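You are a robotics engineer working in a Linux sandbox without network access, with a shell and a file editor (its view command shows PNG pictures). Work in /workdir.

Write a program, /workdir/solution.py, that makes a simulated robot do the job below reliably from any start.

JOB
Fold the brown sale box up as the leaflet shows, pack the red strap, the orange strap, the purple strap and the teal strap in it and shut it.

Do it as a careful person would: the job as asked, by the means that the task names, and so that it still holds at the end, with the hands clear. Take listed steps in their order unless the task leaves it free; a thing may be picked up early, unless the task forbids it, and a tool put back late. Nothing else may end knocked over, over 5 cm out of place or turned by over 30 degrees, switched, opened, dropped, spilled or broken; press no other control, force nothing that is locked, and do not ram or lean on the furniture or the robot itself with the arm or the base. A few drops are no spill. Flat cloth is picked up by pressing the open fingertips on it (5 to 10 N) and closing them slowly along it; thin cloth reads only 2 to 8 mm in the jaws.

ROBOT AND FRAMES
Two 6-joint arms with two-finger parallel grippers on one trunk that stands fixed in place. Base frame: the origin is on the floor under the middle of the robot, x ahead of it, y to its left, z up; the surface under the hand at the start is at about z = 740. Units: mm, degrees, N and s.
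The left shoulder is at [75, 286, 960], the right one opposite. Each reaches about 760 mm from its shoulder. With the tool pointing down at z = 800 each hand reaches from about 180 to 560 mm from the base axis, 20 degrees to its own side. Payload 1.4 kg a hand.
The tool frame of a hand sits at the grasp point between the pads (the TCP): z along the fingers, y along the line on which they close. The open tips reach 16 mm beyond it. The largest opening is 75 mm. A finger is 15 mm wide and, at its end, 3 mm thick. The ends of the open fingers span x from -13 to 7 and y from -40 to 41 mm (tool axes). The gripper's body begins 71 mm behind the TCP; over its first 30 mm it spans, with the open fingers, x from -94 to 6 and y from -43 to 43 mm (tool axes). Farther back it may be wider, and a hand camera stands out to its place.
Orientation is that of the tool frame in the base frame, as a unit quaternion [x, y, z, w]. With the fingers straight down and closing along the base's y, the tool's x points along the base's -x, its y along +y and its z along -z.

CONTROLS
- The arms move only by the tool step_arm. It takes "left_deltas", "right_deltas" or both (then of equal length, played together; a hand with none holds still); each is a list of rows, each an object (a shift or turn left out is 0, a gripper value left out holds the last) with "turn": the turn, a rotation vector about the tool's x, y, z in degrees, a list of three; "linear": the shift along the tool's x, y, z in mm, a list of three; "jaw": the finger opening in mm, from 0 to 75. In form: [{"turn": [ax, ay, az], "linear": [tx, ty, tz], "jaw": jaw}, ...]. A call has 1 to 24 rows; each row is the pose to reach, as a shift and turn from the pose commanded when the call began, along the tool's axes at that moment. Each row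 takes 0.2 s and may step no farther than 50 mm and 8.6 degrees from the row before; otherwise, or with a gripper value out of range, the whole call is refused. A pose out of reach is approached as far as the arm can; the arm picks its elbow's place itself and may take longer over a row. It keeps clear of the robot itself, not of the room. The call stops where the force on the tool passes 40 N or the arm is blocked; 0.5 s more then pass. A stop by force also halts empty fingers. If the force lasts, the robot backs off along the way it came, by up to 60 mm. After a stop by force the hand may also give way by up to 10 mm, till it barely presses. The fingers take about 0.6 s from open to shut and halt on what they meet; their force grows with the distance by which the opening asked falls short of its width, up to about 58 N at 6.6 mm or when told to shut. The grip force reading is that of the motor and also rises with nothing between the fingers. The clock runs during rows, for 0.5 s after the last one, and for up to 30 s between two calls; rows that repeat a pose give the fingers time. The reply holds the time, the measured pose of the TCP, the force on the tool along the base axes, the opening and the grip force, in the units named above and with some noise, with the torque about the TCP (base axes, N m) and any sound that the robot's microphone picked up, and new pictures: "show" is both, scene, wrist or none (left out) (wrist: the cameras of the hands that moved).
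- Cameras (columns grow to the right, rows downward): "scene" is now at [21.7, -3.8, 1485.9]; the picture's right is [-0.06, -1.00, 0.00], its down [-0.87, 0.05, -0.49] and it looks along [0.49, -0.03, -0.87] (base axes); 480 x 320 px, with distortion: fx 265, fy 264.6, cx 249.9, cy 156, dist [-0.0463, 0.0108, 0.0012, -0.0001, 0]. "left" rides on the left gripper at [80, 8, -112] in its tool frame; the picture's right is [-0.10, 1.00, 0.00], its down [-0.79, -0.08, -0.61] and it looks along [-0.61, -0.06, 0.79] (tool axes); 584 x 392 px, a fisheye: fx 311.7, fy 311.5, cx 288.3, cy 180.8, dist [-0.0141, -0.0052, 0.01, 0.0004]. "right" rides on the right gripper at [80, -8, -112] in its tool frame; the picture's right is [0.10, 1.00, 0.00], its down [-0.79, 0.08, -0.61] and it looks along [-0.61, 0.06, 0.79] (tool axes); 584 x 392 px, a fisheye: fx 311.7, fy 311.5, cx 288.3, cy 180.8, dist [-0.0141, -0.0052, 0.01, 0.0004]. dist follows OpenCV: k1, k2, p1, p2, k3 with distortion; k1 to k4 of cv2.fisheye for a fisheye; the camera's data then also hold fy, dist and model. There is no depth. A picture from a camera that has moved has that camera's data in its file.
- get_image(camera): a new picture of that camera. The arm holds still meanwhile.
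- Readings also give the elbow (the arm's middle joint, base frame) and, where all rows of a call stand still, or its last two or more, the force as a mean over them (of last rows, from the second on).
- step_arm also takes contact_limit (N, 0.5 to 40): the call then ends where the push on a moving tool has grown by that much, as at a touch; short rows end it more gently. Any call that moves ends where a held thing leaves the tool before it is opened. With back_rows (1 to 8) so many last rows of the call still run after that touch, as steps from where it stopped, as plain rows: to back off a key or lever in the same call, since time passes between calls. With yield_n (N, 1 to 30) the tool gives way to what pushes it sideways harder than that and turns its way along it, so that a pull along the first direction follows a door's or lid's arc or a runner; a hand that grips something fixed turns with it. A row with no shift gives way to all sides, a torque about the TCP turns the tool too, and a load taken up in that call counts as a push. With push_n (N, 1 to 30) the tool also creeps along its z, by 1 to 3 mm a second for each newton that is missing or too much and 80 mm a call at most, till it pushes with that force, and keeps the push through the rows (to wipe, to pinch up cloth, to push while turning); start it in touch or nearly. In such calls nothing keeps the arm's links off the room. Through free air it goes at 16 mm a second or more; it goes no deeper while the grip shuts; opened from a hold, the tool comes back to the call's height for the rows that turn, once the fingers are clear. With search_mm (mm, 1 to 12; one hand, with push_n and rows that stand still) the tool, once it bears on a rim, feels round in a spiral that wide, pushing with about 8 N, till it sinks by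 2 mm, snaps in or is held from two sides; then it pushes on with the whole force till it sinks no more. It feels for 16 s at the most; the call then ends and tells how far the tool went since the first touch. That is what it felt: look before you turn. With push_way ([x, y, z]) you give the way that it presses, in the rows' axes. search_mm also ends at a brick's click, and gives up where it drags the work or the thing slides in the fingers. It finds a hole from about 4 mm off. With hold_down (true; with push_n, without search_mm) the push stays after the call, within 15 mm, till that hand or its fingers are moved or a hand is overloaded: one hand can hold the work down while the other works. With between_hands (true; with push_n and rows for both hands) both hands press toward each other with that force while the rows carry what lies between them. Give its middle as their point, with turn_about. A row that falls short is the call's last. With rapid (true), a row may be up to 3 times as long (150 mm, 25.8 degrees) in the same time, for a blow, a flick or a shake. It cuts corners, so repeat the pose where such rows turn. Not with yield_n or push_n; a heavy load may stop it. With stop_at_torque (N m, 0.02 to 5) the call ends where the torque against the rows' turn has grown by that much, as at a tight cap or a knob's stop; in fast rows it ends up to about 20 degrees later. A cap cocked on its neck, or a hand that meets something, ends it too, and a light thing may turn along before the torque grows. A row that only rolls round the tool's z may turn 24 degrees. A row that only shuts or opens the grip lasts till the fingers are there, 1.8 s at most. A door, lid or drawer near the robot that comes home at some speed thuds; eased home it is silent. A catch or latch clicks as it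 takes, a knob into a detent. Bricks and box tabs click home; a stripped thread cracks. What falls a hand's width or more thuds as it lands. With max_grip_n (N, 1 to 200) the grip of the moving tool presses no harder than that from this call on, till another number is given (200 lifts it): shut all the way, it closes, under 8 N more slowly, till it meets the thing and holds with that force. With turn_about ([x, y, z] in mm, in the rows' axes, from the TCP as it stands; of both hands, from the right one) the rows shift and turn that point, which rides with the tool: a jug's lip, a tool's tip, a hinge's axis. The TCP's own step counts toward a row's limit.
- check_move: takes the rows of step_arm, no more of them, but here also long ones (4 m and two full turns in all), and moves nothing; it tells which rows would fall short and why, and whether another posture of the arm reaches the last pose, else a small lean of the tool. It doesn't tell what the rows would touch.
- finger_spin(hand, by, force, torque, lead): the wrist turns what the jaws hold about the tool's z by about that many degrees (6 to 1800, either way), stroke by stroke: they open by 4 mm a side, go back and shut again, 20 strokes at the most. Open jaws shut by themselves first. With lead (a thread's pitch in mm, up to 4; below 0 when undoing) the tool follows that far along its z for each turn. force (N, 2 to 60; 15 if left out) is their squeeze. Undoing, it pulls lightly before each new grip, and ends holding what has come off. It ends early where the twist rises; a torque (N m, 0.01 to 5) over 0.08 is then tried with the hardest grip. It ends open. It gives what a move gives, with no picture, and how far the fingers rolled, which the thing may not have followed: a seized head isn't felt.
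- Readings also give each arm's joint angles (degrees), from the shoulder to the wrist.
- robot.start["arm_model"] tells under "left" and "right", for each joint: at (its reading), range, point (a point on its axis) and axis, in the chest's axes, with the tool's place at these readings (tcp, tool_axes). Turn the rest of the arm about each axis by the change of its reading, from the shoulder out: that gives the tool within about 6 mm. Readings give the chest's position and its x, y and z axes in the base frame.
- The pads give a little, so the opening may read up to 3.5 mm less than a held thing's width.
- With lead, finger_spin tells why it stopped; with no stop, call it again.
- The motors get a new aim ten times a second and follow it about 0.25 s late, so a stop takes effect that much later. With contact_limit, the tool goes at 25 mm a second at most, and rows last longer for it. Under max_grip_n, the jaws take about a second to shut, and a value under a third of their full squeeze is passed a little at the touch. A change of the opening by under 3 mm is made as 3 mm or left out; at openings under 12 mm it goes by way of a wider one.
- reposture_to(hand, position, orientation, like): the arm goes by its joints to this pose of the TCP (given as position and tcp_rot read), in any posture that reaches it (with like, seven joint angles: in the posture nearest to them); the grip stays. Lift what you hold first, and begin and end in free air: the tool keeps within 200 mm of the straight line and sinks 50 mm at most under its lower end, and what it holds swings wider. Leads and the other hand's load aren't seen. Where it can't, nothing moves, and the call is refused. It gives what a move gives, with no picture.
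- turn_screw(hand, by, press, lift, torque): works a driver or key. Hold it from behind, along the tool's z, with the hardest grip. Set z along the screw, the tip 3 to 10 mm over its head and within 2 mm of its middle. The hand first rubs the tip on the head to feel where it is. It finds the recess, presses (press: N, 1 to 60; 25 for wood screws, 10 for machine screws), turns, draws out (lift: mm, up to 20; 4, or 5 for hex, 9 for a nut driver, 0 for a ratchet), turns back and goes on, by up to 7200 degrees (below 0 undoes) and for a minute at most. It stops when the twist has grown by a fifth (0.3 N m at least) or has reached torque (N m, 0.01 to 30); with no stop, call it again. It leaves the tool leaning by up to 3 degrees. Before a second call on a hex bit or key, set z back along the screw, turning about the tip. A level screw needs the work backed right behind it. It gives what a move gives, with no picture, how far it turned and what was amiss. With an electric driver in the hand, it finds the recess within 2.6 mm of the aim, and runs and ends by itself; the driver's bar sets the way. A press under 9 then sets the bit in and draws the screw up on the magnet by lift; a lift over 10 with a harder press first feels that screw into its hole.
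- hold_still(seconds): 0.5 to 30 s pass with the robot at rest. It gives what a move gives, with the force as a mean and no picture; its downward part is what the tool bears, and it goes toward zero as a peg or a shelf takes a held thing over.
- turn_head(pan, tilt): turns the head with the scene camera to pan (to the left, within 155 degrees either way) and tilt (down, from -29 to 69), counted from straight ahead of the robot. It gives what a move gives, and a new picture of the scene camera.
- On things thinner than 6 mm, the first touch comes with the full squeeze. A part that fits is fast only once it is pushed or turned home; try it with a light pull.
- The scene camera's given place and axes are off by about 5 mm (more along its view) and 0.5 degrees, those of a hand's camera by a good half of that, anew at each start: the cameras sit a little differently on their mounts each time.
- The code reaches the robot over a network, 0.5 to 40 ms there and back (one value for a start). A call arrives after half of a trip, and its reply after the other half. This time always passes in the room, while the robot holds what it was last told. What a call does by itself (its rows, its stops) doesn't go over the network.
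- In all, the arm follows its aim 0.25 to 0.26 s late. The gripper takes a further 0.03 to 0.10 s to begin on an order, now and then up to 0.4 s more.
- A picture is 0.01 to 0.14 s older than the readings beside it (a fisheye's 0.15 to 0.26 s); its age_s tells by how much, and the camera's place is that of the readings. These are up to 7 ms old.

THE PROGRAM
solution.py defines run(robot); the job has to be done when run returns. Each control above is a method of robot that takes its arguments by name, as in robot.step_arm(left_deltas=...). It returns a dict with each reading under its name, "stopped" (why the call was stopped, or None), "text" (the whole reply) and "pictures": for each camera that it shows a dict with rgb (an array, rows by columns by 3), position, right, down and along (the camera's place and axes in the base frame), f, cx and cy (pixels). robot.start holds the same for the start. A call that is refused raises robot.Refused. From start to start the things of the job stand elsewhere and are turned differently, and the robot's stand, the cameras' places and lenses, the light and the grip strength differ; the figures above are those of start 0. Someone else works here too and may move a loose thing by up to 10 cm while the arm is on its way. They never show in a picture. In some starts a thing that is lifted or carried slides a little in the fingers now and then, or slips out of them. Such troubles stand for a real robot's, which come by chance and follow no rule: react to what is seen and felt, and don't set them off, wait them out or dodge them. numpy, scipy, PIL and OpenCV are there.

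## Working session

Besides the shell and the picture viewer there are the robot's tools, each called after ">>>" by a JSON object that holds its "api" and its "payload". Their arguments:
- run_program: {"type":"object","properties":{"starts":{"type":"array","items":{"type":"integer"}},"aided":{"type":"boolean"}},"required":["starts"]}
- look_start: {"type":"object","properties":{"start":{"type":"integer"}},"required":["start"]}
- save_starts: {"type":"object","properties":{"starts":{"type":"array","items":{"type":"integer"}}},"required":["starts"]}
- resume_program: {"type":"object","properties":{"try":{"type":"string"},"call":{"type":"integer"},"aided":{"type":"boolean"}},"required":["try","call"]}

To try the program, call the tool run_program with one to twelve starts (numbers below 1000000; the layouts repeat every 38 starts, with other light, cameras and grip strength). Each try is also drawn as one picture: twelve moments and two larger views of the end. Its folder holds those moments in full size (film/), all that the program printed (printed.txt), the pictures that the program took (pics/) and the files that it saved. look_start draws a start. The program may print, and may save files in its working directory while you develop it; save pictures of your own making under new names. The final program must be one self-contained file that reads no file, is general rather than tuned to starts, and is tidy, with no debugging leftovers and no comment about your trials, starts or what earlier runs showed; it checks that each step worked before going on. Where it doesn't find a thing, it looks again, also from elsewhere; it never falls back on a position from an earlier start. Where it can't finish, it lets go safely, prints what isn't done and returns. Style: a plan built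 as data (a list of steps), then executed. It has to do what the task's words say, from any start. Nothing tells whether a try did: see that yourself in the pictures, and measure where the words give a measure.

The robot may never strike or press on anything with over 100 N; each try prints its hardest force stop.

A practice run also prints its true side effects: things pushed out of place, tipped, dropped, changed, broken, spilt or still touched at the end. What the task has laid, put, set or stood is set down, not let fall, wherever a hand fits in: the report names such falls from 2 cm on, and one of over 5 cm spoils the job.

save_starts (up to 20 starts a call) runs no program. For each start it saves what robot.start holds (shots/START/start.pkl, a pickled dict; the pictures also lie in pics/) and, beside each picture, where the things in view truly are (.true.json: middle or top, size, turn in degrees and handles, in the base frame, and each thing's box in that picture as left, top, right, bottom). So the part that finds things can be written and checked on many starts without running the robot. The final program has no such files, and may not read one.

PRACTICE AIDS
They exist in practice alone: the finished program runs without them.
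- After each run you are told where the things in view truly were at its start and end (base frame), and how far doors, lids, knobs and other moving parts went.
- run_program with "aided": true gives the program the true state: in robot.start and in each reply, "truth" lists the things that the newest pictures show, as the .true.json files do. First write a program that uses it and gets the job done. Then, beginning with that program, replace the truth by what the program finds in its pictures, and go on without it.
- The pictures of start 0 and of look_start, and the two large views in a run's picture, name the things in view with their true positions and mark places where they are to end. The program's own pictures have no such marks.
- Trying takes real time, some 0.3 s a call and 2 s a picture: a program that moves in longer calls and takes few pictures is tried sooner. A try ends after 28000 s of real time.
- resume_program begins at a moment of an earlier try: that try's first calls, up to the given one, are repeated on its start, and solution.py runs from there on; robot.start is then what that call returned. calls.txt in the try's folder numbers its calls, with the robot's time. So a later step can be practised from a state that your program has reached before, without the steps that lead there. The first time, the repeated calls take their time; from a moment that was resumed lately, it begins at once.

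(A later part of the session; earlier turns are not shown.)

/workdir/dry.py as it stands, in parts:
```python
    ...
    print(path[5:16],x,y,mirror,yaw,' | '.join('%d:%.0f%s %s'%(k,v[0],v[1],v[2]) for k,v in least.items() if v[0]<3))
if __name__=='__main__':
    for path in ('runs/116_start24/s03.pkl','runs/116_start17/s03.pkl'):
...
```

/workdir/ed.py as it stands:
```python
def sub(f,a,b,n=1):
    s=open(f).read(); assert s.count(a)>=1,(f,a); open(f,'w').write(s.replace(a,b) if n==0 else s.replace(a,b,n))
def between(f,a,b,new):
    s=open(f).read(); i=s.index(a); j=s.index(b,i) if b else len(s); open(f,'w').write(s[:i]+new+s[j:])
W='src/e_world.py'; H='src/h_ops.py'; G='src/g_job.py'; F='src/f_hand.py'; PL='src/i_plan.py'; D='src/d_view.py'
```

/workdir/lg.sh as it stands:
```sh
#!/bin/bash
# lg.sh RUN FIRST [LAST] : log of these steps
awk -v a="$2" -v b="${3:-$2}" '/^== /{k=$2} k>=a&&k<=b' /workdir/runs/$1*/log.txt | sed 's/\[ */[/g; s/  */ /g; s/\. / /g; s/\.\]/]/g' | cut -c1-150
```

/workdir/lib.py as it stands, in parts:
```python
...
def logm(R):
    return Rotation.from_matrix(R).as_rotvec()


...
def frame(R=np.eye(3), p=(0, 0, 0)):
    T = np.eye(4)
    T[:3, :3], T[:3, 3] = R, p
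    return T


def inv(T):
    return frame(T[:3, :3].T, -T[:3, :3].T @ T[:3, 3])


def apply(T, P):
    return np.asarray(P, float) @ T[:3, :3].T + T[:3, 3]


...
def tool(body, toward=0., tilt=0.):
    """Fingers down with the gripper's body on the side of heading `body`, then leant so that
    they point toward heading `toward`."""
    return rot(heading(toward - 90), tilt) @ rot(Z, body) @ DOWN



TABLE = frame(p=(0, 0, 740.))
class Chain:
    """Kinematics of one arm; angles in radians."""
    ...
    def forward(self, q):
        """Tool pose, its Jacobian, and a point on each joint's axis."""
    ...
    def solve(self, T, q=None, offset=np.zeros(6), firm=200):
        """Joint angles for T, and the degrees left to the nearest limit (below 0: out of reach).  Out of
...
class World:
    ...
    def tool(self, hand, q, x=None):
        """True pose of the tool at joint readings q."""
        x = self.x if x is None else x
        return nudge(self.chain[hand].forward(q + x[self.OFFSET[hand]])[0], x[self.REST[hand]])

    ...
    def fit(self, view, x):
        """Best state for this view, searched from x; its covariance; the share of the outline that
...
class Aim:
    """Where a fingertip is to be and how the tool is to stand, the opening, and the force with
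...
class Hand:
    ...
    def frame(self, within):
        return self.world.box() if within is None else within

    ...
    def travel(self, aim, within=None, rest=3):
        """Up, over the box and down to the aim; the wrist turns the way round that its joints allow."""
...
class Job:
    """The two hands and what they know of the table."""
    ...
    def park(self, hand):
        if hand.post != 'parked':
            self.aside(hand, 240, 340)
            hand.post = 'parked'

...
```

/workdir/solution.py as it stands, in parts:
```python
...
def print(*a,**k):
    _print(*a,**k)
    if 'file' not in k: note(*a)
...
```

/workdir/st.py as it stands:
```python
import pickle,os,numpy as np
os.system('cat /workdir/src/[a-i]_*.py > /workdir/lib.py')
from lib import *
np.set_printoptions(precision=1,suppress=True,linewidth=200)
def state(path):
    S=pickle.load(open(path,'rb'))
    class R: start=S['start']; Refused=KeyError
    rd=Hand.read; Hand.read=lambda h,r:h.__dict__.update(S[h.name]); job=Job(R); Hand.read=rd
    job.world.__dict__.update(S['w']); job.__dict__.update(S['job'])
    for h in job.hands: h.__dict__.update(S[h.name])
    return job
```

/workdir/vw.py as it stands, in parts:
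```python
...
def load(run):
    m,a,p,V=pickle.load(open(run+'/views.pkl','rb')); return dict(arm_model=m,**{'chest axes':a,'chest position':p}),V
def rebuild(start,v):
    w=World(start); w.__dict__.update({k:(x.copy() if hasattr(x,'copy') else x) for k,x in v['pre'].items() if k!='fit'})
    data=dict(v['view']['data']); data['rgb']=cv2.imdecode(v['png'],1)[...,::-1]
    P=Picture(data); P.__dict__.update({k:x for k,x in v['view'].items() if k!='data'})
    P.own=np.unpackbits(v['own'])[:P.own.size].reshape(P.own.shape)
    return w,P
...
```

```bash
cd /workdir && ./lg.sh 118_start3/ 1 2 2>/dev/null | head -5; awk '/^== /{k=$2} k==2' runs/118_start3/log.txt | cut -c1-150 | head -40; grep -c . runs/118_start3/calls.txt; sed -n 1,3p runs/118_start3/calls.txt | cut -c1-300; grep -h "robot's body" runs/*/log.txt | grep '!!' | sed 's/row [0-9]*//g' | sort | uniq -c | sort -rn | head -30; grep -l "robot's body" runs/*/log.txt; cat src/b_kin.py src/a_math.py | head -150
```

```text
== 2 slide the blank within reach | call 54 t94 
  v7 r 0.94 box [310.7 -54.6  22.6] err [-9.3  6.4  2.6]   
  v8 l 0.93 box [310.  -54.1  22.6] err [-10.    6.9   2.6]   
   !! left hand OOR: row 5 (row 5: the arm would meet the robot's body; short by 4.0 mm and 0.0 degrees)
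Trouble in "slide the blank within reach": left hand out of reach, approached as far as the arm can: row 5 (row 5: the arm would meet the robot's body
  v9 s 0.96 box [312.  -55.4  22.4] err [-8.   5.6  2.4]   
  v10 r 0.94 box [310.9 -54.3  22.4] err [-9.1  6.7  2.4]   
  v11 l 0.94 box [311.8 -54.   22.7] err [-8.2  7.   2.7]   
   !! left hand OOR: row 5 (row 5: the arm would meet the robot's body; short by 3.0 mm and 0.0 degrees)
Trouble in "slide the blank within reach": left hand out of reach, approached as far as the arm can: row 5 (row 5: the arm would meet the robot's body
  v12 s 0.96 box [312.3 -55.2  22.4] err [-7.7  5.8  2.4]   
  v13 r 0.94 box [310.6 -54.6  22.4] err [-9.4  6.4  2.4]   
  v14 l 0.95 box [311.4 -54.5  22.6] err [-8.6  6.5  2.6]   
   !! left hand OOR: row 5 (row 5: the arm would meet the robot's body; short by 4.0 mm and 0.0 degrees)
Trouble in "slide the blank within reach": left hand out of reach, approached as far as the arm can: row 5 (row 5: the arm would meet the robot's body
  v15 s 0.96 box [312.5 -55.2  22.3] err [-7.5  5.8  2.3]   
  v16 r 0.94 box [311.4 -54.8  22.4] err [-8.6  6.2  2.4]   
  v17 l 0.97 box [311.9 -54.8  22.5] err [-8.1  6.2  2.5]   
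   !! left hand OOR: row 5 (row 5: the arm would meet the robot's body; short by 4.0 mm and 0.0 degrees)
Trouble in "slide the blank within reach": left hand out of reach, approached as far as the arm can: row 5 (row 5: the arm would meet the robot's body
  v18 s 0.96 box [312.6 -55.2  22.3] err [-7.4  5.8  2.3]   
  v19 r 0.94 box [311.4 -55.2  22.4] err [-8.6  5.8  2.4]   
  v20 l 0.96 box [311.1 -55.1  22.4] err [-8.9  5.9  2.4]   
   !! left hand OOR: row 5 (row 5: the arm would meet the robot's body; short by 4.0 mm and 0.0 degrees)
Trouble in "slide the blank within reach": left hand out of reach, approached as far as the arm can: row 5 (row 5: the arm would meet the robot's body
  v21 s 0.96 box [312.6 -55.2  22.3] err [-7.4  5.8  2.3]   
  v22 r 0.94 box [312.3 -54.8  22.4] err [-7.7  6.2  2.4]   
  v23 l 0.96 box [313.2 -54.1  22.7] err [-6.8  6.9  2.7]   
  v24 r 0.96 box [405.2 -95.3   4.3] err [-6.8  8.7  2.3]   
  v25 l 0.92 box [407.4 -93.8   4.3] err [-4.6 10.2  2.3]   
  v26 r 0.96 box [405.7 -95.9   4. ] err [-6.3  8.1  2. ]   
  v27 l 0.96 box [405.6 -96.1   4.3] err [-6.4  7.9  2.3]   
  v28 r 0.95 box [399.1 -87.3   0.7] err [-6.9  8.7  1.7]   
  v29 l 0.89 box [398.9 -87.9   0.7] err [-7.1  8.1  1.7]   
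707
1 1.1 s turn_head
2 1.9 s reposture_to
3 2.6 s reposture_to
      4    !! right hand OOR:  (: the arm would meet the robot's body; short by 4.0 mm and 1.0 degrees)
      4    !! left hand OOR:  (: the arm would meet the robot's body; short by 4.0 mm and 0.0 degrees)
      2    !! right hand OOR:  (: the arm would meet the robot's body; short by 3.0 mm and 0.0 degrees)
      2    !! right hand OOR:  (: the arm would meet the robot's body; short by 14.0 mm and 4.0 degrees)
      2    !! right hand OOR:  (: the arm would meet the robot's body; short by 13.0 mm and 3.0 degrees)
      1    !! right hand OOR:  (: the arm would meet the robot's body; short by 5.0 mm and 0.0 degrees)
      1    !! right hand OOR:  (: the arm would meet the robot's body; short by 15.0 mm and 4.0 degrees)
      1    !! left hand OOR:  (: the arm would meet the robot's body; short by 8.0 mm and 1.0 degrees)
      1    !! left hand OOR:  (: the arm would meet the robot's body; short by 3.0 mm and 0.0 degrees)
      1    !! left hand OOR:  (: the arm would meet the robot's body; short by 22.0 mm and 0.0 degrees)
runs/102_start1/log.txt
runs/112_start10/log.txt
runs/117_start35/log.txt
runs/118_start10/log.txt
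runs/118_start3/log.txt
runs/118_start35/log.txt

class Chain:
    """Kinematics of one arm; angles in radians."""
    JOINTS = [0, 1, 3, 4, 5, 6]
    STRAIGHT = np.radians(14)

    def __init__(self, start, hand):
        model = start['arm_model'][hand]
        chest = frame(np.array(start['chest axes'], float).T, start['chest position'])
        pick = lambda key: np.array(model[key], float)[self.JOINTS]
        self.at, self.limits = np.radians(pick('at')), np.radians(pick('range'))
        self.limits[2, 0] = self.STRAIGHT
        self.points, self.axes = apply(chest, pick('point')), unit(pick('axis') @ chest[:3, :3].T)
        self.home = chest @ frame(expm(logm(np.array(model['tool_axes'], float).T)), model['tcp'])

    def forward(self, q):
        """Tool pose, its Jacobian, and a point on each joint's axis."""
        R, t, points, axes = np.eye(3), np.zeros(3), [], []
        for turn, point, axis in zip(expm(self.axes * (q - self.at)[:, None]), self.points, self.axes):
            points.append(R @ point + t)
            axes.append(R @ axis)
            t = t + R @ (point - turn @ point)
            R = R @ turn
        T, points, axes = frame(R, t) @ self.home, np.array(points), np.array(axes)
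        return T, np.r_[np.cross(axes, T[:3, 3] - points).T, axes.T], points

    def solve(self, T, q=None, offset=np.zeros(6), firm=200):
        """Joint angles for T, and the degrees left to the nearest limit (below 0: out of reach).  Out of
        reach, the tool leans the more to get to its place, the less firm its turn is."""
        q = np.radians([0, 20, 80, 50, 90, 0.]) if q is None else q.copy()
        weight, elbow = vec(1, 1, 1, firm, firm, firm), np.eye(6)[2]
        least_squares = lambda J, e: np.linalg.solve(J.T @ J + 25 * np.eye(6), J.T @ e)
        for _ in range(30):
            now, J, _ = self.forward(q)
            e, J = gap(T, now) * weight, J * weight[:, None]
            step, left = least_squares(J, e), elbow * (self.STRAIGHT + offset - q)
            if step[2] < left[2]:
                step = left + least_squares(J * (1 - elbow), e - J @ left)
            if np.linalg.norm(J @ step) < .05:
                break
            q += step * min(1, .45 / np.abs(step).max())
        room = np.degrees(np.minimum(q - offset - self.limits[:, 0], self.limits[:, 1] - q + offset).min())
        return q, room - np.linalg.norm(e)
"""Folds the brown sale box as its leaflet shows, packs the four straps in it and shuts it.

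One Kalman filter follows the box, each of its creases and the errors of both arms from the
pictures.  The card springs back by about half, so every panel is bent well past its place, again
and again, till it is seen to rest there.  The steps are listed in PLAN at the end.
"""
import re
from collections import namedtuple

import cv2
import numpy as np
from scipy.ndimage import map_coordinates
from scipy.spatial.transform import Rotation

X, Y, Z = np.eye(3)
DOWN = np.diag([-1., 1., -1.])
HANDS = ('left', 'right')


class Trouble(Exception):
    """Something did not work, or is not where it was."""


def vec(*v):
    return np.array(v, float)


def sin(deg):
    return np.sin(np.radians(deg))


def cos(deg):
    return np.cos(np.radians(deg))


def asin(ratio):
    return np.degrees(np.arcsin(np.clip(ratio, -1, 1)))


def bearing(v):
    return np.degrees(np.arctan2(v[1], v[0]))


def unit(v):
    return v / np.linalg.norm(v, axis=-1, keepdims=True)


def expm(v):
    return Rotation.from_rotvec(v).as_matrix()


def logm(R):
    return Rotation.from_matrix(R).as_rotvec()


def rot(axis, deg):
    return expm(unit(np.asarray(axis, float)) * np.radians(deg))


def heading(deg):
    return rot(Z, deg) @ X


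def wrap(deg):
    return (deg + 180) % 360 - 180


def frame(R=np.eye(3), p=(0, 0, 0)):
    T = np.eye(4)
    T[:3, :3], T[:3, 3] = R, p
    return T


def inv(T):
    return frame(T[:3, :3].T, -T[:3, :3].T @ T[:3, 3])


def apply(T, P):
    return np.asarray(P, float) @ T[:3, :3].T + T[:3, 3]


def handed(T):
    """Turns the y axis round if T is a mirrored frame."""
    return np.diag([1, np.sign(np.linalg.det(T)), 1, 1])


def nudge(T, d):
    """T shifted by d[:3] (mm) and turned in place by d[3:] (rad), in the axes it is given in."""
    return frame(expm(d[3:]) @ T[:3, :3], T[:3, 3] + d[:3])


def gap(T, U):
    """The d for which nudge(U, d) is T."""
    return np.r_[T[:3, 3] - U[:3, 3], logm(T[:3, :3] @ U[:3, :3].T)]


def tool(body, toward=0., tilt=0.):
    """Fingers down with the gripper's body on the side of heading `body`, then leant so that
    they point toward heading `toward`."""
    return rot(heading(toward - 90), tilt) @ rot(Z, body) @ DOWN



TABLE = frame(p=(0, 0, 740.))
```

```bash
cd /workdir && cat src/[a-i]_*.py > lib.py && cat lib.py - > solution.py <<'E'
import pickle
def run(robot):
    job=Job(robot); rng=np.random.default_rng(0); out=[]
    job.park(job.right); h=job.left
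    h.travel(Aim((380,200,140),tool(0),75),TABLE)
    T0=h.chain.forward(h.sent)[0]
    while len(out)<700:
        R=tool(rng.uniform(-130,110),rng.uniform(-180,180),rng.uniform(0,48))
        T=TABLE@frame(R,(rng.uniform(150,340),rng.uniform(-150,420),rng.uniform(15,150)))
        q,room=h.chain.solve(T)
        if room<2: continue
        D=inv(T0)@T
        if np.degrees(np.linalg.norm(logm(D[:3,:3])))>150: continue
        try: r=robot.check_move(left_deltas=[dict(linear=D[:3,3].tolist(),turn=np.degrees(logm(D[:3,:3])).tolist())])['text']
        except robot.Refused as e: r='REF '+str(e)
        out.append((T,q,r))
    pickle.dump((out,{k:robot.start[k] for k in ('arm_model','chest axes','chest position')}),open('chk.pkl','wb'))
    print(out[0][2][:400])
E
```

```text
(no output)
```

>>> {"api": "run_program", "payload": {"starts": [0], "aided": true}}

```text
start 0: the program ran to its end; ended at 15 s after 704 calls; force stops 0; side effects: none; picture: runs/119_start0/film.png
truly, at the start (base frame, mm): brown sale box middle [386.0, -28.0, 741.0], turned 14.0 degrees; red strap middle [459.0, 346.0, 750.0], turned 171.0 degrees; brown sale box inside top [386.0, -26.0, 743.0], turned 14.0 degrees; orange strap middle [588.0, 158.0, 750.0], turned -93.0 degrees; purple strap middle [448.0, -421.0, 750.0], turned -174.0 degrees; teal strap middle [543.0, -419.0, 750.0], turned -169.0 degrees; brown sale box left front ear middle [311.0, -163.0, 741.0], turned to -0.0 degrees (shut 90.0, open 0.0); brown sale box inner wall middle [427.0, -189.0, 741.0], turned to 0.0 degrees (shut 90.0, open 0.0); brown sale box wall top middle [420.0, -162.0, 741.0], turned to -0.0 degrees (shut 90.0, open 0.0); brown sale box front wall middle [414.0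, -135.0, 741.0], turned to -0.0 degrees (shut 90.0, open 0.0); brown sale box left back ear middle [256.0, 54.0, 741.0], turned to 0.0 degrees (shut 90.0, open 0.0); brown sale box back wall middle [359.0, 80.0, 741.0], turned to -0.0 degrees (shut 90.0, open 0.0); brown sale box left lid wing middle [239.0, 162.0, 741.0], turned to 0.0 degrees (shut 90.0, open 0.0); brown sale box left side middle [283.0, -54.0, 741.0], turned to 0.0 degrees (shut 90.0, open 0.0); brown sale box lid middle [333.0, 183.0, 741.0], turned to 0.0 degrees (shut 90.0, open 0.0); brown sale box right front ear middle [517.0, -110.0, 741.0], turned to -0.0 degrees (shut 90.0, open 0.0)
truly, at the end (base frame, mm): brown sale box middle [386.0, -28.0, 741.0], turned 14.0 degrees; red strap middle [459.0, 346.0, 750.0], turned 171.0 degrees; brown sale box inside top [386.0, -26.0, 743.0], turned 14.0 degrees; orange strap middle [588.0, 158.0, 750.0], turned -93.0 degrees; purple strap middle [448.0, -421.0, 750.0], turned -174.0 degrees; teal strap middle [543.0, -419.0, 750.0], turned -169.0 degrees; brown sale box right lid wing middle [425.0, 210.0, 741.0], turned to 0.0 degrees (shut 90.0, open 0.0); brown sale box lid middle [333.0, 183.0, 741.0], turned to 0.0 degrees (shut 90.0, open 0.0); brown sale box lid flap middle [308.0, 281.0, 741.0], turned to 0.0 degrees (shut 90.0, open 0.0); brown sale box back wall middle [359.0, 80.0, 741.0], turned to -0.0 degrees (shut 90.0, open 0.0); brown sale box right back ear middle [462.0, 106.0, 741.0], turned to 0.0 degrees (shut 90.0, open 0.0); brown sale box left lid wing middle [239.0, 162.0, 741.0], turned to 0.0 degrees (shut 90.0, open 0.0); brown sale box left back ear middle [256.0, 54.0, 741.0], turned to 0.0 degrees (shut 90.0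, open 0.0); brown sale box right side middle [489.0, -1.0, 741.0], turned to 0.0 degrees (shut 90.0, open 0.0); brown sale box left side middle [283.0, -54.0, 741.0], turned to 0.0 degrees (shut 90.0, open 0.0); brown sale box left front ear middle [311.0, -163.0, 741.0], turned to -0.0 degrees (shut 90.0, open 0.0)
truly, parts that move: brown sale box left front ear turns from 90 (shut) to 0 (open) degrees: -0 at the start, -0 to -0 on the way, -0 at the end; brown sale box inner wall turns from 90 (shut) to 0 (open) degrees: 0 at the start, 0 to 0 on the way, 0 at the end; brown sale box wall top turns from 90 (shut) to 0 (open) degrees: -0 at the start, -0 to -0 on the way, -0 at the end; brown sale box front wall turns from 90 (shut) to 0 (open) degrees: -0 at the start, -0 to -0 on the way, -0 at the end; brown sale box left back ear turns from 90 (shut) to 0 (open) degrees: 0 at the start, 0 to 0 on the way, 0 at the end; brown sale box back wall turns from 90 (shut) to 0 (open) degrees: -0 at the start, -0 to -0 on the way, -0 at the end; brown sale box left lid wing turns from 90 (shut) to 0 (open) degrees: 0 at the start, 0 to 0 on the way, 0 at the end; brown sale box left side turns from 90 (shut) to 0 (open) degrees: 0 at the start, 0 to 0 on the way, 0 at the end
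left hand would fall short: row 1 (row 1: the arm would meet the robot's body; short by 63.0 mm and 6.0 degrees; no clear posture reaches the last pose from here)
```

```bash
cd /workdir && cat > chk.py <<'E'
from st import *
import re,collections
out,start=pickle.load(open('runs/119_start0/chk.pkl','rb'))
C=Chain(start,'left')
kinds=[re.search(r'row 1: (.*?);',t)[1] if 'short' in t and 'row 1:' in t else t[:40] for _,_,t in out]
print(collections.Counter(kinds))
F=[];y=[];sh=[]
for (T,q,t),k in zip(out,kinds):
    if 'body' in k or 'short' not in t:
        _,_,P=C.forward(q); 
        F.append(np.r_[np.degrees(q),P[2],P[3],P[4],P[5],apply(T,(80,8,-112)),T[:3,3]]); y.append('body' in k); m=re.search('short by ([\d.]+)',t); sh.append(float(m[1]) if m else 0)
F=np.array(F);y=np.array(y);sh=np.array(sh)
if __name__=='__main__':
    print(np.degrees(C.limits).T, C.points)
    import matplotlib; matplotlib.use('Agg'); import matplotlib.pyplot as plt
    fig,ax=plt.subplots(2,3,figsize=(15,9))
    for a,(i,j,n) in zip(ax.ravel(),[(2,3,'q2 q3'),(2,4,'q2 q4'),(0,2,'q0 q2'),(12,13,'wrist xy'),(18,19,'cam xy'),(1,2,'q1 q2')]):
        a.scatter(F[~y,i],F[~y,j],c='g',s=8); a.scatter(F[y,i],F[y,j],c='r',s=4+sh[y]/3); a.set_title(n); a.grid()
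    plt.tight_layout(); plt.savefig('v/o.png',dpi=85)
E
python3 chk.py
```

```text
Counter({'every row is in reach': 490, "the arm would meet the robot's body": 210})
[[-148.  -88.   14.  -88.    2. -118.]
 [ 173.  118.  175.   88.  178.  118.]] [[  60.2  300.2  919.2]
 [  74.8  286.5  960.1]
 [ 125.6  238.8 1214.7]
 [ 308.8   66.9 1238.6]
 [ 338.2   39.4 1165. ]
 [ 309.9   66.4 1129.3]]/workdir/chk.py:11: SyntaxWarning: invalid escape sequence '\d'
  F.append(np.r_[np.degrees(q),P[2],P[3],P[4],P[5],apply(T,(80,8,-112)),T[:3,3]]); y.append('body' in k); m=re.search('short by ([\d.]+)',t); sh.append(float(m[1]) if m else 0)
Traceback (most recent call last):
  File "/workdir/chk.py", line 15, in <module>
    import matplotlib; matplotlib.use('Agg'); import matplotlib.pyplot as plt
    ^^^^^^^^^^^^^^^^^
ModuleNotFoundError: No module named 'matplotlib'
```

```bash
cd /workdir && python3 - <<'E'
from ed import *
between('chk.py',"    import matplotlib",None,"""    ims=[]
    for i,j,n in [(2,3,'q2 q3'),(2,4,'q2 q4'),(0,2,'q0 q2'),(12,13,'wrist xy'),(18,19,'cam xy'),(1,2,'q1 q2')]:
        im=np.full((400,450,3),255,np.uint8); lo=F[:,[i,j]].min(0); hi=F[:,[i,j]].max(0)
        for f,b,s in zip(F,y,sh):
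            p=(f[[i,j]]-lo)/(hi-lo); cv2.circle(im,(int(15+420*p[0]),int(385-350*p[1])),int(2+s/40),(0,0,255) if b else (0,160,0),-1)
        cv2.putText(im,'%s %s %s'%(n,lo.round(),hi.round()),(5,15),0,.45,(0,0,0)); ims.append(im)
    cv2.imwrite('v/o.png',np.vstack([np.hstack(ims[:3]),np.hstack(ims[3:])]))
""")
sub('chk.py',"re.search('short by","re.search(r'short by")
E
python3 chk.py >/dev/null
```

```text
(no output)
```

View /workdir/v/o.png

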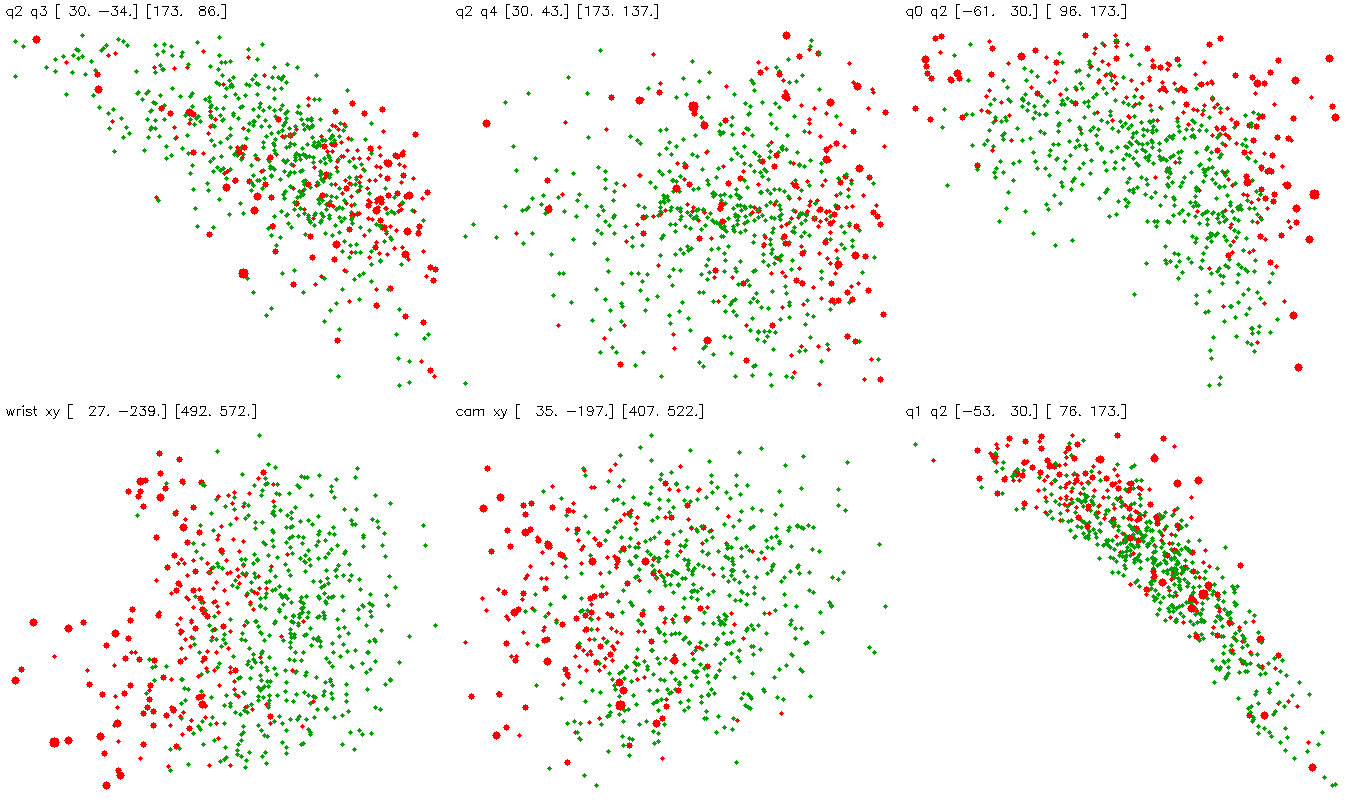

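```bash
cd /workdir && cat > chk2.py <<'E'
from chk import *
from scipy.optimize import minimize
Ts=np.array([T for (T,q,t),k in zip(out,kinds)]); 
def pts(p): return Ts[:,:3,:3]@np.array(p,float)+Ts[:,:3,3]
def seg(P,a,b):
    a=np.array(a,float);b=np.array(b,float); t=np.clip((P-a)@(b-a)/((b-a)@(b-a)),0,1); return np.linalg.norm(P-a-t[:,None]*(b-a),axis=1)
cam=F[:,18:21]; w3=F[:,9:12]; w4=F[:,12:15]; w5=F[:,15:18]
print(np.linalg.inv(Ts[0])@np.r_[w5[0],1],np.linalg.inv(Ts[0])@np.r_[w4[0],1])
def clear(p):
    c=pts((p[0],8,p[1])); w=pts((0,0,p[2]))
    return np.array([seg(c,(60,300,0),(60,300,p[3]))-p[4], seg(w,(60,300,0),(60,300,p[3]))-p[5],
      seg(c,(p[6],0,0),(p[6],0,1400))-p[7], seg(w,(p[6],0,0),(p[6],0,1400))-p[8], seg(c,(p[9],-300,p[10]),(p[9],300,p[10]))-p[11], seg(w,(p[9],-300,p[10]),(p[9],300,p[10]))-p[12],(p[13]-F[:,2])*4])
def loss(p,s=6): return np.logaddexp(0,np.where(y,1,-1)*clear(p).min(0)/s).sum()
p=np.array([80,-112,-180,1000,120,140,0,150,170,40,900,100,120,160.])
for s in (20,10,5): p=minimize(loss,p,args=(s,),method='Powell').x
c=clear(p); m=c.min(0); print(p,loss(p),((m<0)!=y).sum(),np.bincount(c.argmin(0)[y]))
for i in np.flatnonzero(((m<0)!=y)&(abs(m)>8)): print(y[i],m[i].round(),c[:,i].argmin(),sh[i],F[i,:6].round(),w5[i].round(),cam[i].round())
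E
python3 chk2.py
```

```text
Counter({'every row is in reach': 490, "the arm would meet the robot's body": 210})
[ -44.1    0.  -131.     1. ] [ -83.2   -5.2 -166.3    1. ]
[  29.5   25.1  -66.1  778.2  118.9  140.  -187.7  134.   188.9   16.5  782.3  148.6  224.7  185.8] 147.41888506278656 53 [  5   0   0   0  14 191]
False -25.0 5 0.0 [-28.   4. 154.  21.  88. -33.] [227. 387. 909.] [105. 406. 886.]
False -14.0 5 0.0 [ 21.   3. 144.  43. 103.  30.] [250. 236. 944.] [125. 230. 932.]
False -13.0 5 0.0 [ 46.  31. 136.  28. 112. -14.] [238. 132. 860.] [190. 245. 886.]
True 47.0 5 4.0 [-36.  27. 142.   5.  47.   1.] [282. 431. 868.] [188. 352. 837.]
True 13.0 5 7.0 [ 31. -16. 143.  50.  88.  90.] [ 216.  205. 1003.] [145. 102. 988.]
True 12.0 5 9.0 [ 62.  18. 108.  54.  91. 113.] [ 218.    2. 1007.] [133. -88. 986.]
False -26.0 5 0.0 [ 63.  12. 130.  22. 105.  76.] [207.  36. 956.] [ 98.   7. 899.]
False -11.0 5 0.0 [ 66.  49.  76.  54.  91. 111.] [ 245. -115.  929.] [ 152. -197.  907.]
False -18.0 5 0.0 [67. 56. 68. 54. 88. 22.] [ 245. -141.  910.] [164. -48. 889.]
True 23.0 5 29.0 [ 14.  -5. 172. -31. 107.  23.] [240. 266. 918.] [169. 249. 815.]
False -10.0 4 0.0 [ 31. -20. 143.  67. 106.  76.] [ 193.  230. 1019.] [ 97. 162. 976.]
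True 21.0 5 14.0 [ 55.  20. 128.  32.  90. -71.] [226.  60. 922.] [305. 156. 902.]
False -19.0 5 0.0 [  4. -29. 162.  29.  80. -31.] [207. 283. 965.] [125. 356. 904.]
True 12.0 5 31.0 [  -9.  -10.  154.   45.  107. -103.] [206. 334. 950.] [226. 457. 961.]
False -39.0 5 0.0 [ 15.  -1. 170. -17.  50.  41.] [215. 236. 905.] [ 97. 195. 889.]
True 15.0 5 27.0 [ 34. -10. 161.  42. 130. -89.] [177. 248. 937.] [253. 326. 999.]
False -16.0 5 0.0 [ 63.  26. 140. -31.  94. 114.] [214.   8. 896.] [135. -89. 908.]
True 13.0 5 37.0 [ 52.  24. 134.   3. 108.  25.] [258.  62. 896.] [169. 118. 827.]
True 22.0 5 14.0 [ 67.  68.  48.  77.  84. -56.] [ 244. -152.  900.] [315. -50. 884.]
False -13.0 5 0.0 [ 65.  -3. 135.  42. 119.  37.] [176.  92. 999.] [ 89. 160. 939.]
True 17.0 4 5.0 [ 13.  -8. 138.  55.  64. -14.] [ 252.  239. 1006.] [140. 292. 982.]
True 16.0 5 7.0 [ 55.  11. 132.  34. 128.  91.] [231.  92. 955.] [159.  46. 863.]
False -8.0 5 0.0 [62. 44. 85. 50. 86. 74.] [260. -84. 934.] [ 136. -103.  923.]
True 16.0 5 3.0 [ 58.  48.  89.  75.  86. -42.] [253. -17. 909.] [282. 103. 933.]
False -9.0 5 0.0 [65. 32. 97. 42. 92. 44.] [231. -68. 971.] [120. -20. 934.]
True 18.0 5 7.0 [ 75.  54.  78.  30. 112. -49.] [ 203. -166.  893.] [277. -64. 889.]
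False -25.0 5 0.0 [ 66.  -4. 141.  -1.  77.  22.] [ 170.   35. 1005.] [ 99.  89. 917.]
False -17.0 5 0.0 [ 60.  42. 102.  34.  85. 106.] [255. -44. 885.] [ 162. -128.  879.]
True 18.0 5 4.0 [ 40. -13. 141.  49.  88. 112.] [ 211.  174. 1005.] [166.  58. 992.]
False -15.0 0 0.0 [-34.  35. 130.  54.  66. -65.] [258. 415. 875.] [140. 454. 853.]
True 14.0 5 69.0 [-48. -26. 155.  29.  71. -20.] [187. 422. 991.] [ 94. 382. 916.]
```

```bash
cd /workdir && awk '/^== /{k=$2} k==14' runs/118_start3/log.txt | sed 's/\[ */[/g; s/  */ /g; s/\. / /g; s/\.\]/]/g' | cut -c1-130 | head -90; echo; ./lg.sh 118_start24 3 | head -30
```

```text
== 14 crease the far wing | call 392 t766 
 v64 l 0.32 FAIL box [397.2 -70 -2.3] err [-8.8 12 1.7] 
 v65 l 0.88 box [435.2 -57 -0.2] err [29.2 25 3.8] 
Trouble in "crease the far wing": the box has slid away
 v66 s 0.98 box [401.4 -72.5 -2.5] err [-4.6 9.5 1.5] 
 v67 l 0.95 box [411.8 -68 -1.8] err [5.8 14 2.2] 
 405 l d[-1.7 -2.3 -7 ] F[-2 -2 27] w74 g0 
 406 l d[-1.1 -8.6 -8.4] F[4 -4 22] w56 g6 W+ 3
 407 l d[-14 -8.1 -15.8] F[7 -4 23] w41 g0 W+ 0
 v68 l 0.93/0.92 box [419.7 -65.2 -1 ] err [13.7 16.8 3 ] W+ 4(0) 
 414 l d[-2.4 -2.6 -6.5] F[-2 0 26] w74 g0 
 415 l d[-1.6 -7.7 -8.8] F[3 -4 23] w52 g11 
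 416 l d[-15 -9 -16.6] F[7 -3 22] w35 g0 
 v69 l 0.95/0.92 box [424.8 -62.1 -0.4] err [18.8 18.9 3.6] W+ 5(1) 
Trouble in "crease the far wing": the box has slid away
 v70 s 0.98 box [403.5 -73 -1.8] err [-2.5 8 2.2] 
 v71 l 0.95 box [411.9 -68.8 -1.3] err [5.9 12.2 2.7] 
 429 l d[-0.6 -1.5 -6 ] F[-4 -0 27] w74 g0 
 430 l d[-0.8 -7.4 -8.7] F[3 -2 23] w55 g11 W+ 3
 431 l d[-13.1 -7.4 -16.4] F[6 -3 23] w39 g0 W+ 0
 v72 l 0.94/0.95 box [420.3 -65.1 -0.6] err [14.3 15.9 2.4] W+ 4(0) 
 438 l d[-0.7 -3 -7.4] F[-4 0 27] w74 g0 
 439 l d[-0.4 -8.4 -8.4] F[3 -2 22] w51 g7 
 440 l d[-15.3 -7.8 -17 ] F[7 -3 22] w36 g0 
 v73 l 0.94/0.88 box [423 -63.3 0.1] err [17 17.7 3.1] W+ 3(1) 
Trouble in "crease the far wing": the box has slid away
 v74 s 0.96 box [404.9 -72.9 -1.2] err [-1.1 8.1 1.8] 
 v75 l 0.95 box [411.9 -69.4 -0.7] err [5.9 11.6 2.3] 
 453 l d[-2 -2.2 -6.7] F[-4 0 27] w74 g0 
 454 l d[-2.4 -6.6 -9.2] F[3 -3 22] w55 g6 W+ 4
 455 l d[-13 -7.3 -16.5] F[5 -4 22] w37 g0 W+ 9
 v76 l 0.93/0.93 box [412.3 -68.1 -0.2] err [7.3 11.9 2.8] W+ 5(9) 
 462 l d[-3.2 -1.4 -8 ] F[-3 -0 28] w74 g0 
 463 l d[-2.2 -6.3 -9.4] F[5 -2 21] w55 g10 W+ 11
 464 l d[-12.3 -7.1 -17.3] F[8 -3 22] w42 g7 box-3-1+1° W+ 62
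 465 l d[-3 2.7 -2.1] F[-5 2 0] w74 g0 box-4-1+2° W+ 29
 v77 l 0.95/0.91 box [417.5 -65.3 1.5] err [16.5 15.7 2.5] W+ 30(29) 
 475 l d[-3.4 -1.3 -10.4] F[1 -1 26] w74 g0 
 476 l d[-3.2 -2.8 -8.7] F[2 -1 23] w59 g0 
 477 l d[-13.1 -3.8 -17.6] F[5 -2 26] w33 g13 box-7-1+1° W+ 74
 478 l d[0.7 4.9 -2.1] F[-3 2 0] w75 g0 box-7-1+1° W+ 36
 v78 l 0.89/0.93 box [408.6 -67.3 3.1] err [14.6 14.7 3.1] W+ 38(36) 
 488 l d[-2.8 -0.8 -9.9] F[-0 -0 26] w75 g0 
 489 l d[-3.1 -2.3 -8.7] F[1 1 21] w60 g0 
 490 l d[-15.2 -4.6 -17.1] F[3 -3 24] w13 g0 box-3+0+0° W+ 128
 491 l d[-14.3 -3.7 -16.9] F[2 -3 25] w13 g0 box-3+0+0° W+ 129
 492 l d[1.7 2.9 0.9] F[-6 3 -1] w75 g0 box-3+0+0° W+ 69
 v79 l 0.84/0.86 box [399.6 -71.6 2.9] err [8.6 10.4 2.9] W+ 72(69) 
 502 l d[-3.3 -1.8 -8.3] F[2 -0 25] w75 g0 
 503 l d[-5.6 -1.5 -7.9] F[-1 -1 22] w32 g0 W+ 126
 504 l d[5.7 -0.8 -8.7] F[-0 1 12] w30 g4 box-3+0+1° W+ 96
 505 l d[1.3 2 0.2] F[4 -1 -2] w75 g0 box-12+0+5° W+ 71
 v80 l 0.32 FAIL box [399.6 -71.6 2.9] err [20.6 10.4 -2.1] W+ ?(71) 
 v81 l 0.65/0.90 box [370.2 -81.9 6.5] err [-8.8 0.1 1.5] W+ 71(71) 
 514 l d[-2.9 -0.2 -6.9] F[1 -2 27] w75 g0 
 515 l d[-7 -1.6 -6 ] F[-1 -1 22] w30 g0 W+ 154
 516 l d[0 -0.8 -8.3] F[-0 0 17] w30 g1 W+ 172
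 517 l d[2.3 1.2 -0.2] F[3 -2 -0] w74 g0 box-5+1+2° W+ 96
 v82 l 0.73/0.76 box [365.4 -82.2 8.1] err [-8.6 -1.2 1.1] W+ 95(96) 

== 3 fold the far side up | call 49 t89 
 v11 l 1.00 box [410.8 -84.8 -1.3] err [4.8 -16.8 -2.3] 
 56 l d[-0.2 2.7 -0.3] F[-2 1 18] w75 g0 
 v12 r 1.00 box [409 -86.6 -1.3] err [3 -18.6 -2.3] 
 !! stop 63 stopped in row 11 (left hand): the force on the tool passed its limit at 40 l [406.0, 90.4, 752.5] F[-0.3, -0.4, -1.6]
Trouble in "fold the far side up": stopped in row 11 (left hand): the force on the tool passed its limit at 40 N (the readings are from after the stop
 v13 s 0.98/0.98 box [393.9 -89.1 -7.9] err [8.9 -17.1 -1.9] S+ -3(0) 
 v14 r 0.95 box [390.4 -88.1 -8.4] err [5.4 -16.1 -2.4] 
 v15 l 0.97 box [391.4 -88.7 -8.5] err [6.4 -16.7 -2.5] 
 v16 r 0.97 box [407.1 -92.3 -3.2] err [5.1 -17.3 -2.2] 
 v17 l 0.96 box [407.6 -91.3 -3.3] err [5.6 -16.3 -2.3] 
 v18 r 0.95 box [407.6 -90.8 -3.1] err [5.6 -15.8 -2.1] 
 v19 l 0.99 box [408.1 -90.8 -3.3] err [6.1 -15.8 -2.3] 
 v20 r 0.95 box [410.7 -92.2 -2.1] err [4.7 -18.2 -2.1] 
 v21 l 0.98 box [411.3 -91.7 -2.3] err [5.3 -17.7 -2.3] 
 v22 l 0.99 box [409.6 -93.1 -2.3] err [3.6 -19.1 -2.3] 
 97 l d[0.5 3.3 -0.8] F[-3 1 17] w75 g0 
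 v23 r 1.00 box [409.2 -93.8 -2 ] err [3.2 -19.8 -2 ] 
 104 r d[-2.7 -0.6 -5.6] F[-3 1 28] w74 g0 
 105 r d[3.4 2.3 -6.6] F[5 2 23] w65 g6 S+ 5
 106 r d[-8 3.2 -8.9] F[7 2 21] w56 g8 S+ 60
 107 r d[-0.3 -0.9 0.1] F[-7 -4 -0] w75 g0 S+ 27
 v24 r 1.00/1.00 box [409.8 -95.5 -2.3] err [3.8 -21.5 -2.3] S+ 28(27) 
 117 r d[-0.2 0.3 -7.2] F[0 -1 27] w75 g0 
 118 r d[-0.3 2.6 -6.1] F[3 0 23] w68 g10 
 119 r d[-10.2 1.7 -11.4] F[5 2 23] w36 g0 S+ 108
 120 r d[-0.4 -0.8 1.2] F[-6 -3 0] w75 g0 S+ 54
 v25 r 1.00/1.00 box [410.9 -95.5 -2.4] err [4.9 -21.5 -2.4] S+ 56(54) 
 124 r d[1.6 0.4 3.5] F[6 1 6] w0 g0 BE+ -3 S+ 137 FE+ -3
 125 r d[-4.5 0.4 -4.5] F[6 1 21] w0 g0 BE+ -23 S+ 147 FE+ -22
```

```bash
cd /workdir && awk '/^== /{k=$2} k==4' runs/118_start1/log.txt | sed 's/\[ */[/g; s/  */ /g; s/\. / /g; s/\.\]/]/g' | cut -c1-150 | head -24;  awk '/^== /{k=$2} k==14' runs/118_start1/log.txt | sed 's/\[ */[/g; s/  */ /g; s/\. / /g; s/\.\]/]/g' | cut -c1-150 | head -24; ./lg.sh 118_start35 18 19
```

```text
== 4 fold the near side up | call 101 t196 
 v18 r 1.00/1.00 box [392.1 -127.3 -1.6] err [9.1 0.7 0.4] FE+ ?(-12) 
 108 r d[-6.5 -4.4 -4.8] F[-1 -1 29] w75 g0 
 109 r d[-2.7 -1.7 -2.4] F[-4 -1 27] w70 g6 S- 5
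 110 r d[4 1.9 -1 ] F[-4 -2 29] w60 g7 S- 60
 111 r d[0.5 -0.9 -0.6] F[2 1 0] w75 g0 S- 28
 v19 r 1.00/0.99 box [393.4 -126.4 -1.9] err [10.4 1.6 0.1] FE+ ?(-12) S- 27(28) 
 121 r d[-4.9 -1.2 -4.4] F[-1 -1 28] w75 g0 
 122 r d[-3.3 -0.4 -3.1] F[-3 -0 29] w70 g13 
 123 r d[1.9 2.7 -1.3] F[-6 -0 28] w39 g0 S- 102
 124 r d[1.4 -0.2 -1.2] F[2 1 -1] w75 g0 S- 52
 v20 r 1.00/0.99 box [393.7 -125.9 -1.6] err [10.7 2.1 0.4] FE+ ?(-12) S- 51(52) 
 !! stop 131 stopped in row 4 (right hand): the force on the tool passed its limit at 40 r [302.3, -156.7, 759.4] F[0.1, 0.9, -0.6]
Trouble in "fold the near side up": stopped in row 4 (right hand): the force on the tool passed its limit at 40 N (the readings are from after the sto
 v21 s 0.78/0.98 box [392 -128 -1.8] err [9 -0 0.2] FE+ -13(-12) S- 54(52) 
 v22 l 0.98 box [390.2 -129.2 -1.8] err [7.2 -1.2 0.2] 
 144 l d[2.5 2.5 -0.7] F[3 -1 16] w75 g0 
 v23 r 1.00/1.00 box [390.8 -127.9 -1.6] err [7.8 0.1 0.4] S- 53(52) 
 154 r d[-4.3 -1.5 -3.7] F[1 1 29] w75 g0 
 155 r d[-1.2 -0.1 -2.1] F[-4 -1 28] w60 g1 S- 66
 156 r d[0.9 1.2 -1.3] F[-4 -0 27] w23 g6 BE- -15 FE- -15 S- 142
 157 r d[-1.5 1.5 -0.8] F[-1 -1 27] w21 g6 BE- -19 FE- -19
 158 r d[-0.4 1.3 -0.8] F[2 2 -1] w75 g0 BE- -6 FE- -6 S- 79
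 v24 r 0.95/0.82 box [390.8 -129.9 -1.3] err [7.8 -1.9 0.7] S- 76(79) | off: FE- -0(-6) BE- 0(-6)
== 14 crease the far wing | call 317 t652 
 v49 l 0.91 box [386.2 -149.7 -10.5] err [5.2 -0.7 -0.5] | off: BE- 110(96)
 324 l d[-8.8 2.5 1.1] F[-5 -1 31] w74 g0 
 325 l d[9.2 5.8 -1.8] F[3 0 25] w62 g4 W+ 7
 326 l d[-7.5 5.5 -8 ] F[6 1 22] w43 g0 W+ 10
 v50 l 0.88/0.90 box [389.2 -149.1 -10.3] err [7.2 -0.1 -0.3] W+ 12(10) | off: BE- 110(96)
 336 l d[-6.8 -4 -0.1] F[-8 -1 32] w74 g0 
 337 l d[7.1 -0.6 -1.9] F[2 -0 24] w62 g12 W+ 17
 338 l d[-3.6 4.4 -7.5] F[7 1 21] w45 g8 W+ 77
 !! left hand OOR: row 11 (row 11: the arm can't take that pose from this posture; short by 5.0 mm and 1.0 degrees)
Trouble in "crease the far wing": left hand out of reach, approached as far as the arm can: row 11 (row 11: the arm can't take that pose from this pos
 v51 s 0.98/0.98 box [392.6 -151.6 -9.4] err [9.6 -1.6 -0.4] W+ 44(38) | off: BE- 110(96)
 v52 r 0.97 box [391.1 -150.6 -9.7] err [8.1 -0.6 -0.7] | off: W+ 44(38) BE- 110(96)
 v53 l 0.86 box [389.9 -150.5 -9.7] err [6.9 -0.5 -0.7] | off: W+ 44(38) BE- 110(96)
 v54 r 0.94 box [401.5 -117.1 0.1] err [7.5 -1.1 0.1] | off: W+ 43(38) BE- 110(96)
 v55 l 0.77 box [400.8 -116.3 0.1] err [6.8 -0.3 0.1] | off: W+ 43(38) BE- 110(96)
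 v56 l 0.94/0.90 box [399.5 -117 0.4] err [5.5 -1 0.4] W+ 35(38) | off: BE- 110(96)
 365 l d[-0.7 0.3 -2.3] F[-3 1 29] w75 g0 
 366 l d[-0.8 -1.5 -2.2] F[-2 1 25] w60 g4 W+ 58
 367 l d[-8 5.7 -7.7] F[3 -1 27] w14 g0 W+ 158
 368 l d[-7.4 5 -7.6] F[-0 2 27] w13 g0 W+ 161
 369 l d[3.7 -1.7 2.8] F[-4 2 1] w75 g0 W+ 88
 v57 l 0.95/0.96 box [402.1 -115.1 0.5] err [8.1 0.9 -0.5] W+ 86(88) | off: BE- 110(96)
 379 l d[1 -1.8 -1.9] F[-0 1 29] w75 g0 
== 18 pack the orange strap | call 406 t851 
 strap orange l [471.8 280.1] plane[-2.9 -0.1] ([483.0, 268.0, 750.0], 0)
 !! left hand OOR: row 16 (row 16: joint 4 at its end (1 is at the shoulder); short by 10.0 mm and 1.0 degrees)
Trouble in "pack the orange strap": left hand out of reach, approached as far as the arm can: row 16 (row 16: joint 4 at its end (1 is at the shoulder
 v59 s 0.92 box [395.8 -121.3 1.9] err [-1.2 4.7 1.9] 
 v60 l 0.89 box [396.1 -122.2 1.3] err [-0.9 3.8 1.3] 
 v61 l 0.96 box [397.5 -121.3 1.5] err [0.5 4.7 1.5] 
 strap orange l [370.8 -94.4] ([365.0, -96.0, 753.0], 0)
== 19 pack the purple strap | call 426 t888 
 strap red s [427.4 -92.3] ([425.0, -97.0, 753.0], 0)
 strap orange s [371.8 -93.3] ([365.0, -96.0, 753.0], 0)
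 strap purple r [337.7 -475.9] plane[1 -1.2] ([328.0, -476.0, 750.0], 0)
 strap purple r [335.9 -474.2] plane[3.4 -1.9] ([328.0, -476.0, 750.0], 0)
 !! right hand OOR: row 4 (row 4: the arm would meet the robot's body; short by 3.0 mm and 0.0 degrees)
Trouble in "pack the purple strap": right hand out of reach, approached as far as the arm can: row 4 (row 4: the arm would meet the robot's body; shor
 v62 s 0.93 box [395.9 -121.5 1.8] err [-1.1 4.5 1.8] 
 v63 r 0.83 box [395.3 -119 1.6] err [-1.7 7 1.6] 
 v64 r 0.94 box [396.8 -120.4 1.4] err [-0.2 5.6 1.4] 
 strap purple r [427.5 -143.1] ([423.0, -154.0, 753.0], 0)
```

```bash
cd /workdir && cat > herr.py <<'E'
"""free camera fit per view: hand error relative to the filter state at a reference view"""
from vw import *
np.set_printoptions(precision=1,suppress=True,linewidth=200)
run,hand,ref,a,b=sys.argv[1],sys.argv[2],int(sys.argv[3]),int(sys.argv[4]),int(sys.argv[5])
start,V=load(run); x0=V[ref]['x']; off=x0[:3]*(1,1,57.3)-V[ref]['box']
for k in range(a,b+1):
    v=V[k]
    if v['view']['hand']!=hand: continue
    w,P=rebuild(start,v); w.x=x0.copy(); w.x[:3]=(v['box']+off)/(1,1,57.3); w.x[w.REST[hand]]=0
    for n,t in v['ang'].items(): w.x[w.CREASE[n]]=np.radians(t)
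    d=np.full(len(w.x),1e-4); d[w.REST[hand]]=12,12,12,.05,.05,.05; w.P=np.diag(d**2)
    x,_,share=w.fit(P,w.x); r=x[w.REST[hand]]; T=w.tool(hand,P.q)
    print(k,'%.2f'%share,'q',np.degrees(P.q).round(),'tcp',T[:3,3].round(),'err',r[:3],np.degrees(r[3:]))
E
python3 herr.py runs/118_start3 left 62 56 84
```

```text
58 0.88 q [ 40.  38.  94.  18.  58. -46.] tcp [399. -38. 821.] err [-1.1  4.  -0.3] [ 0.7 -0.1  0.2]
61 0.96 q [ 4. 34. 95. 46. 89.  1.] tcp [411. 287. 828.] err [-2.1 -3.4  1.9] [-0.4 -0.8  0. ]
62 0.97 q [ 4. 34. 95. 46. 90.  0.] tcp [410. 291. 825.] err [-0.9 -1.5  1.2] [-0.2 -0.6  0.2]
63 0.98 q [ 4. 35. 93. 46. 90.  1.] tcp [416. 287. 825.] err [ 1.  -0.6 -1.6] [-0.8 -0.3 -0. ]
64 0.96 q [ 24.  74.  22.  80.  90. -69.] tcp [547. 148. 825.] err [-28.5 -19.3  -6.7] [-0.8  1.2 -2.6]
65 0.96 q [ 24.  74.  22.  80.  90. -69.] tcp [547. 148. 825.] err [-28.5 -19.3  -6.7] [-0.8  1.2 -2.6]
67 0.96 q [ 24.  63.  41.  70.  90. -68.] tcp [533. 151. 832.] err [-16.  -11.6  -4.1] [-0.8  0.9 -1.7]
68 0.98 q [ 24.  69.  31.  75.  90. -68.] tcp [544. 152. 829.] err [-20.4 -15.8  -5.8] [-0.7  1.2 -2.5]
69 0.98 q [ 23.  71.  27.  77.  90. -68.] tcp [549. 158. 829.] err [-23.  -19.2  -6.7] [-0.7  1.3 -3.1]
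71 0.95 q [ 24.  64.  40.  70.  90. -68.] tcp [538. 154. 829.] err [-15.4 -13.8  -4.4] [-0.7  1.  -2.4]
72 0.98 q [ 23.  69.  31.  75.  90. -68.] tcp [545. 158. 828.] err [-24.1 -16.3  -6.3] [-0.7  1.3 -2.1]
73 0.93 q [ 22.  71.  27.  77.  90. -68.] tcp [549. 164. 831.] err [-23.9 -19.1  -5.9] [-0.6  1.2 -2.7]
75 0.95 q [ 23.  64.  40.  71.  90. -68.] tcp [539. 157. 834.] err [-16.7 -13.6  -4.8] [-0.8  1.1 -2. ]
76 0.84 q [ 23.  65.  37.  72.  90. -67.] tcp [541. 161. 830.] err [-16.4 -14.   -5.7] [-1.1  1.1 -2.2]
77 0.95 q [ 22.  70.  27.  76.  90. -68.] tcp [554. 163. 830.] err [-26.1 -17.3  -6.5] [-0.6  1.3 -2.1]
78 0.94 q [ 21.  67.  33.  73.  90. -67.] tcp [550. 175. 830.] err [-19.2 -17.   -6.4] [-0.2  1.2 -2.4]
79 0.91 q [ 21.  60.  47.  67.  90. -65.] tcp [534. 177. 833.] err [-10.8  -9.8  -3.4] [-0.5  0.7 -1.8]
80 0.90 q [ 28.  36.  92.  47.  90. -59.] tcp [421. 164. 829.] err [ 3.1  3.3 -1.1] [-0.2  0.1 -0.5]
81 0.90 q [ 28.  36.  92.  47.  90. -59.] tcp [421. 164. 829.] err [ 3.1  3.3 -1.1] [-0.2  0.1 -0.5]
82 0.81 q [ 32.  30. 102.  43.  90. -52.] tcp [378. 154. 829.] err [ 0.8  4.9 -0.8] [-0.4 -0.3  0.2]
```

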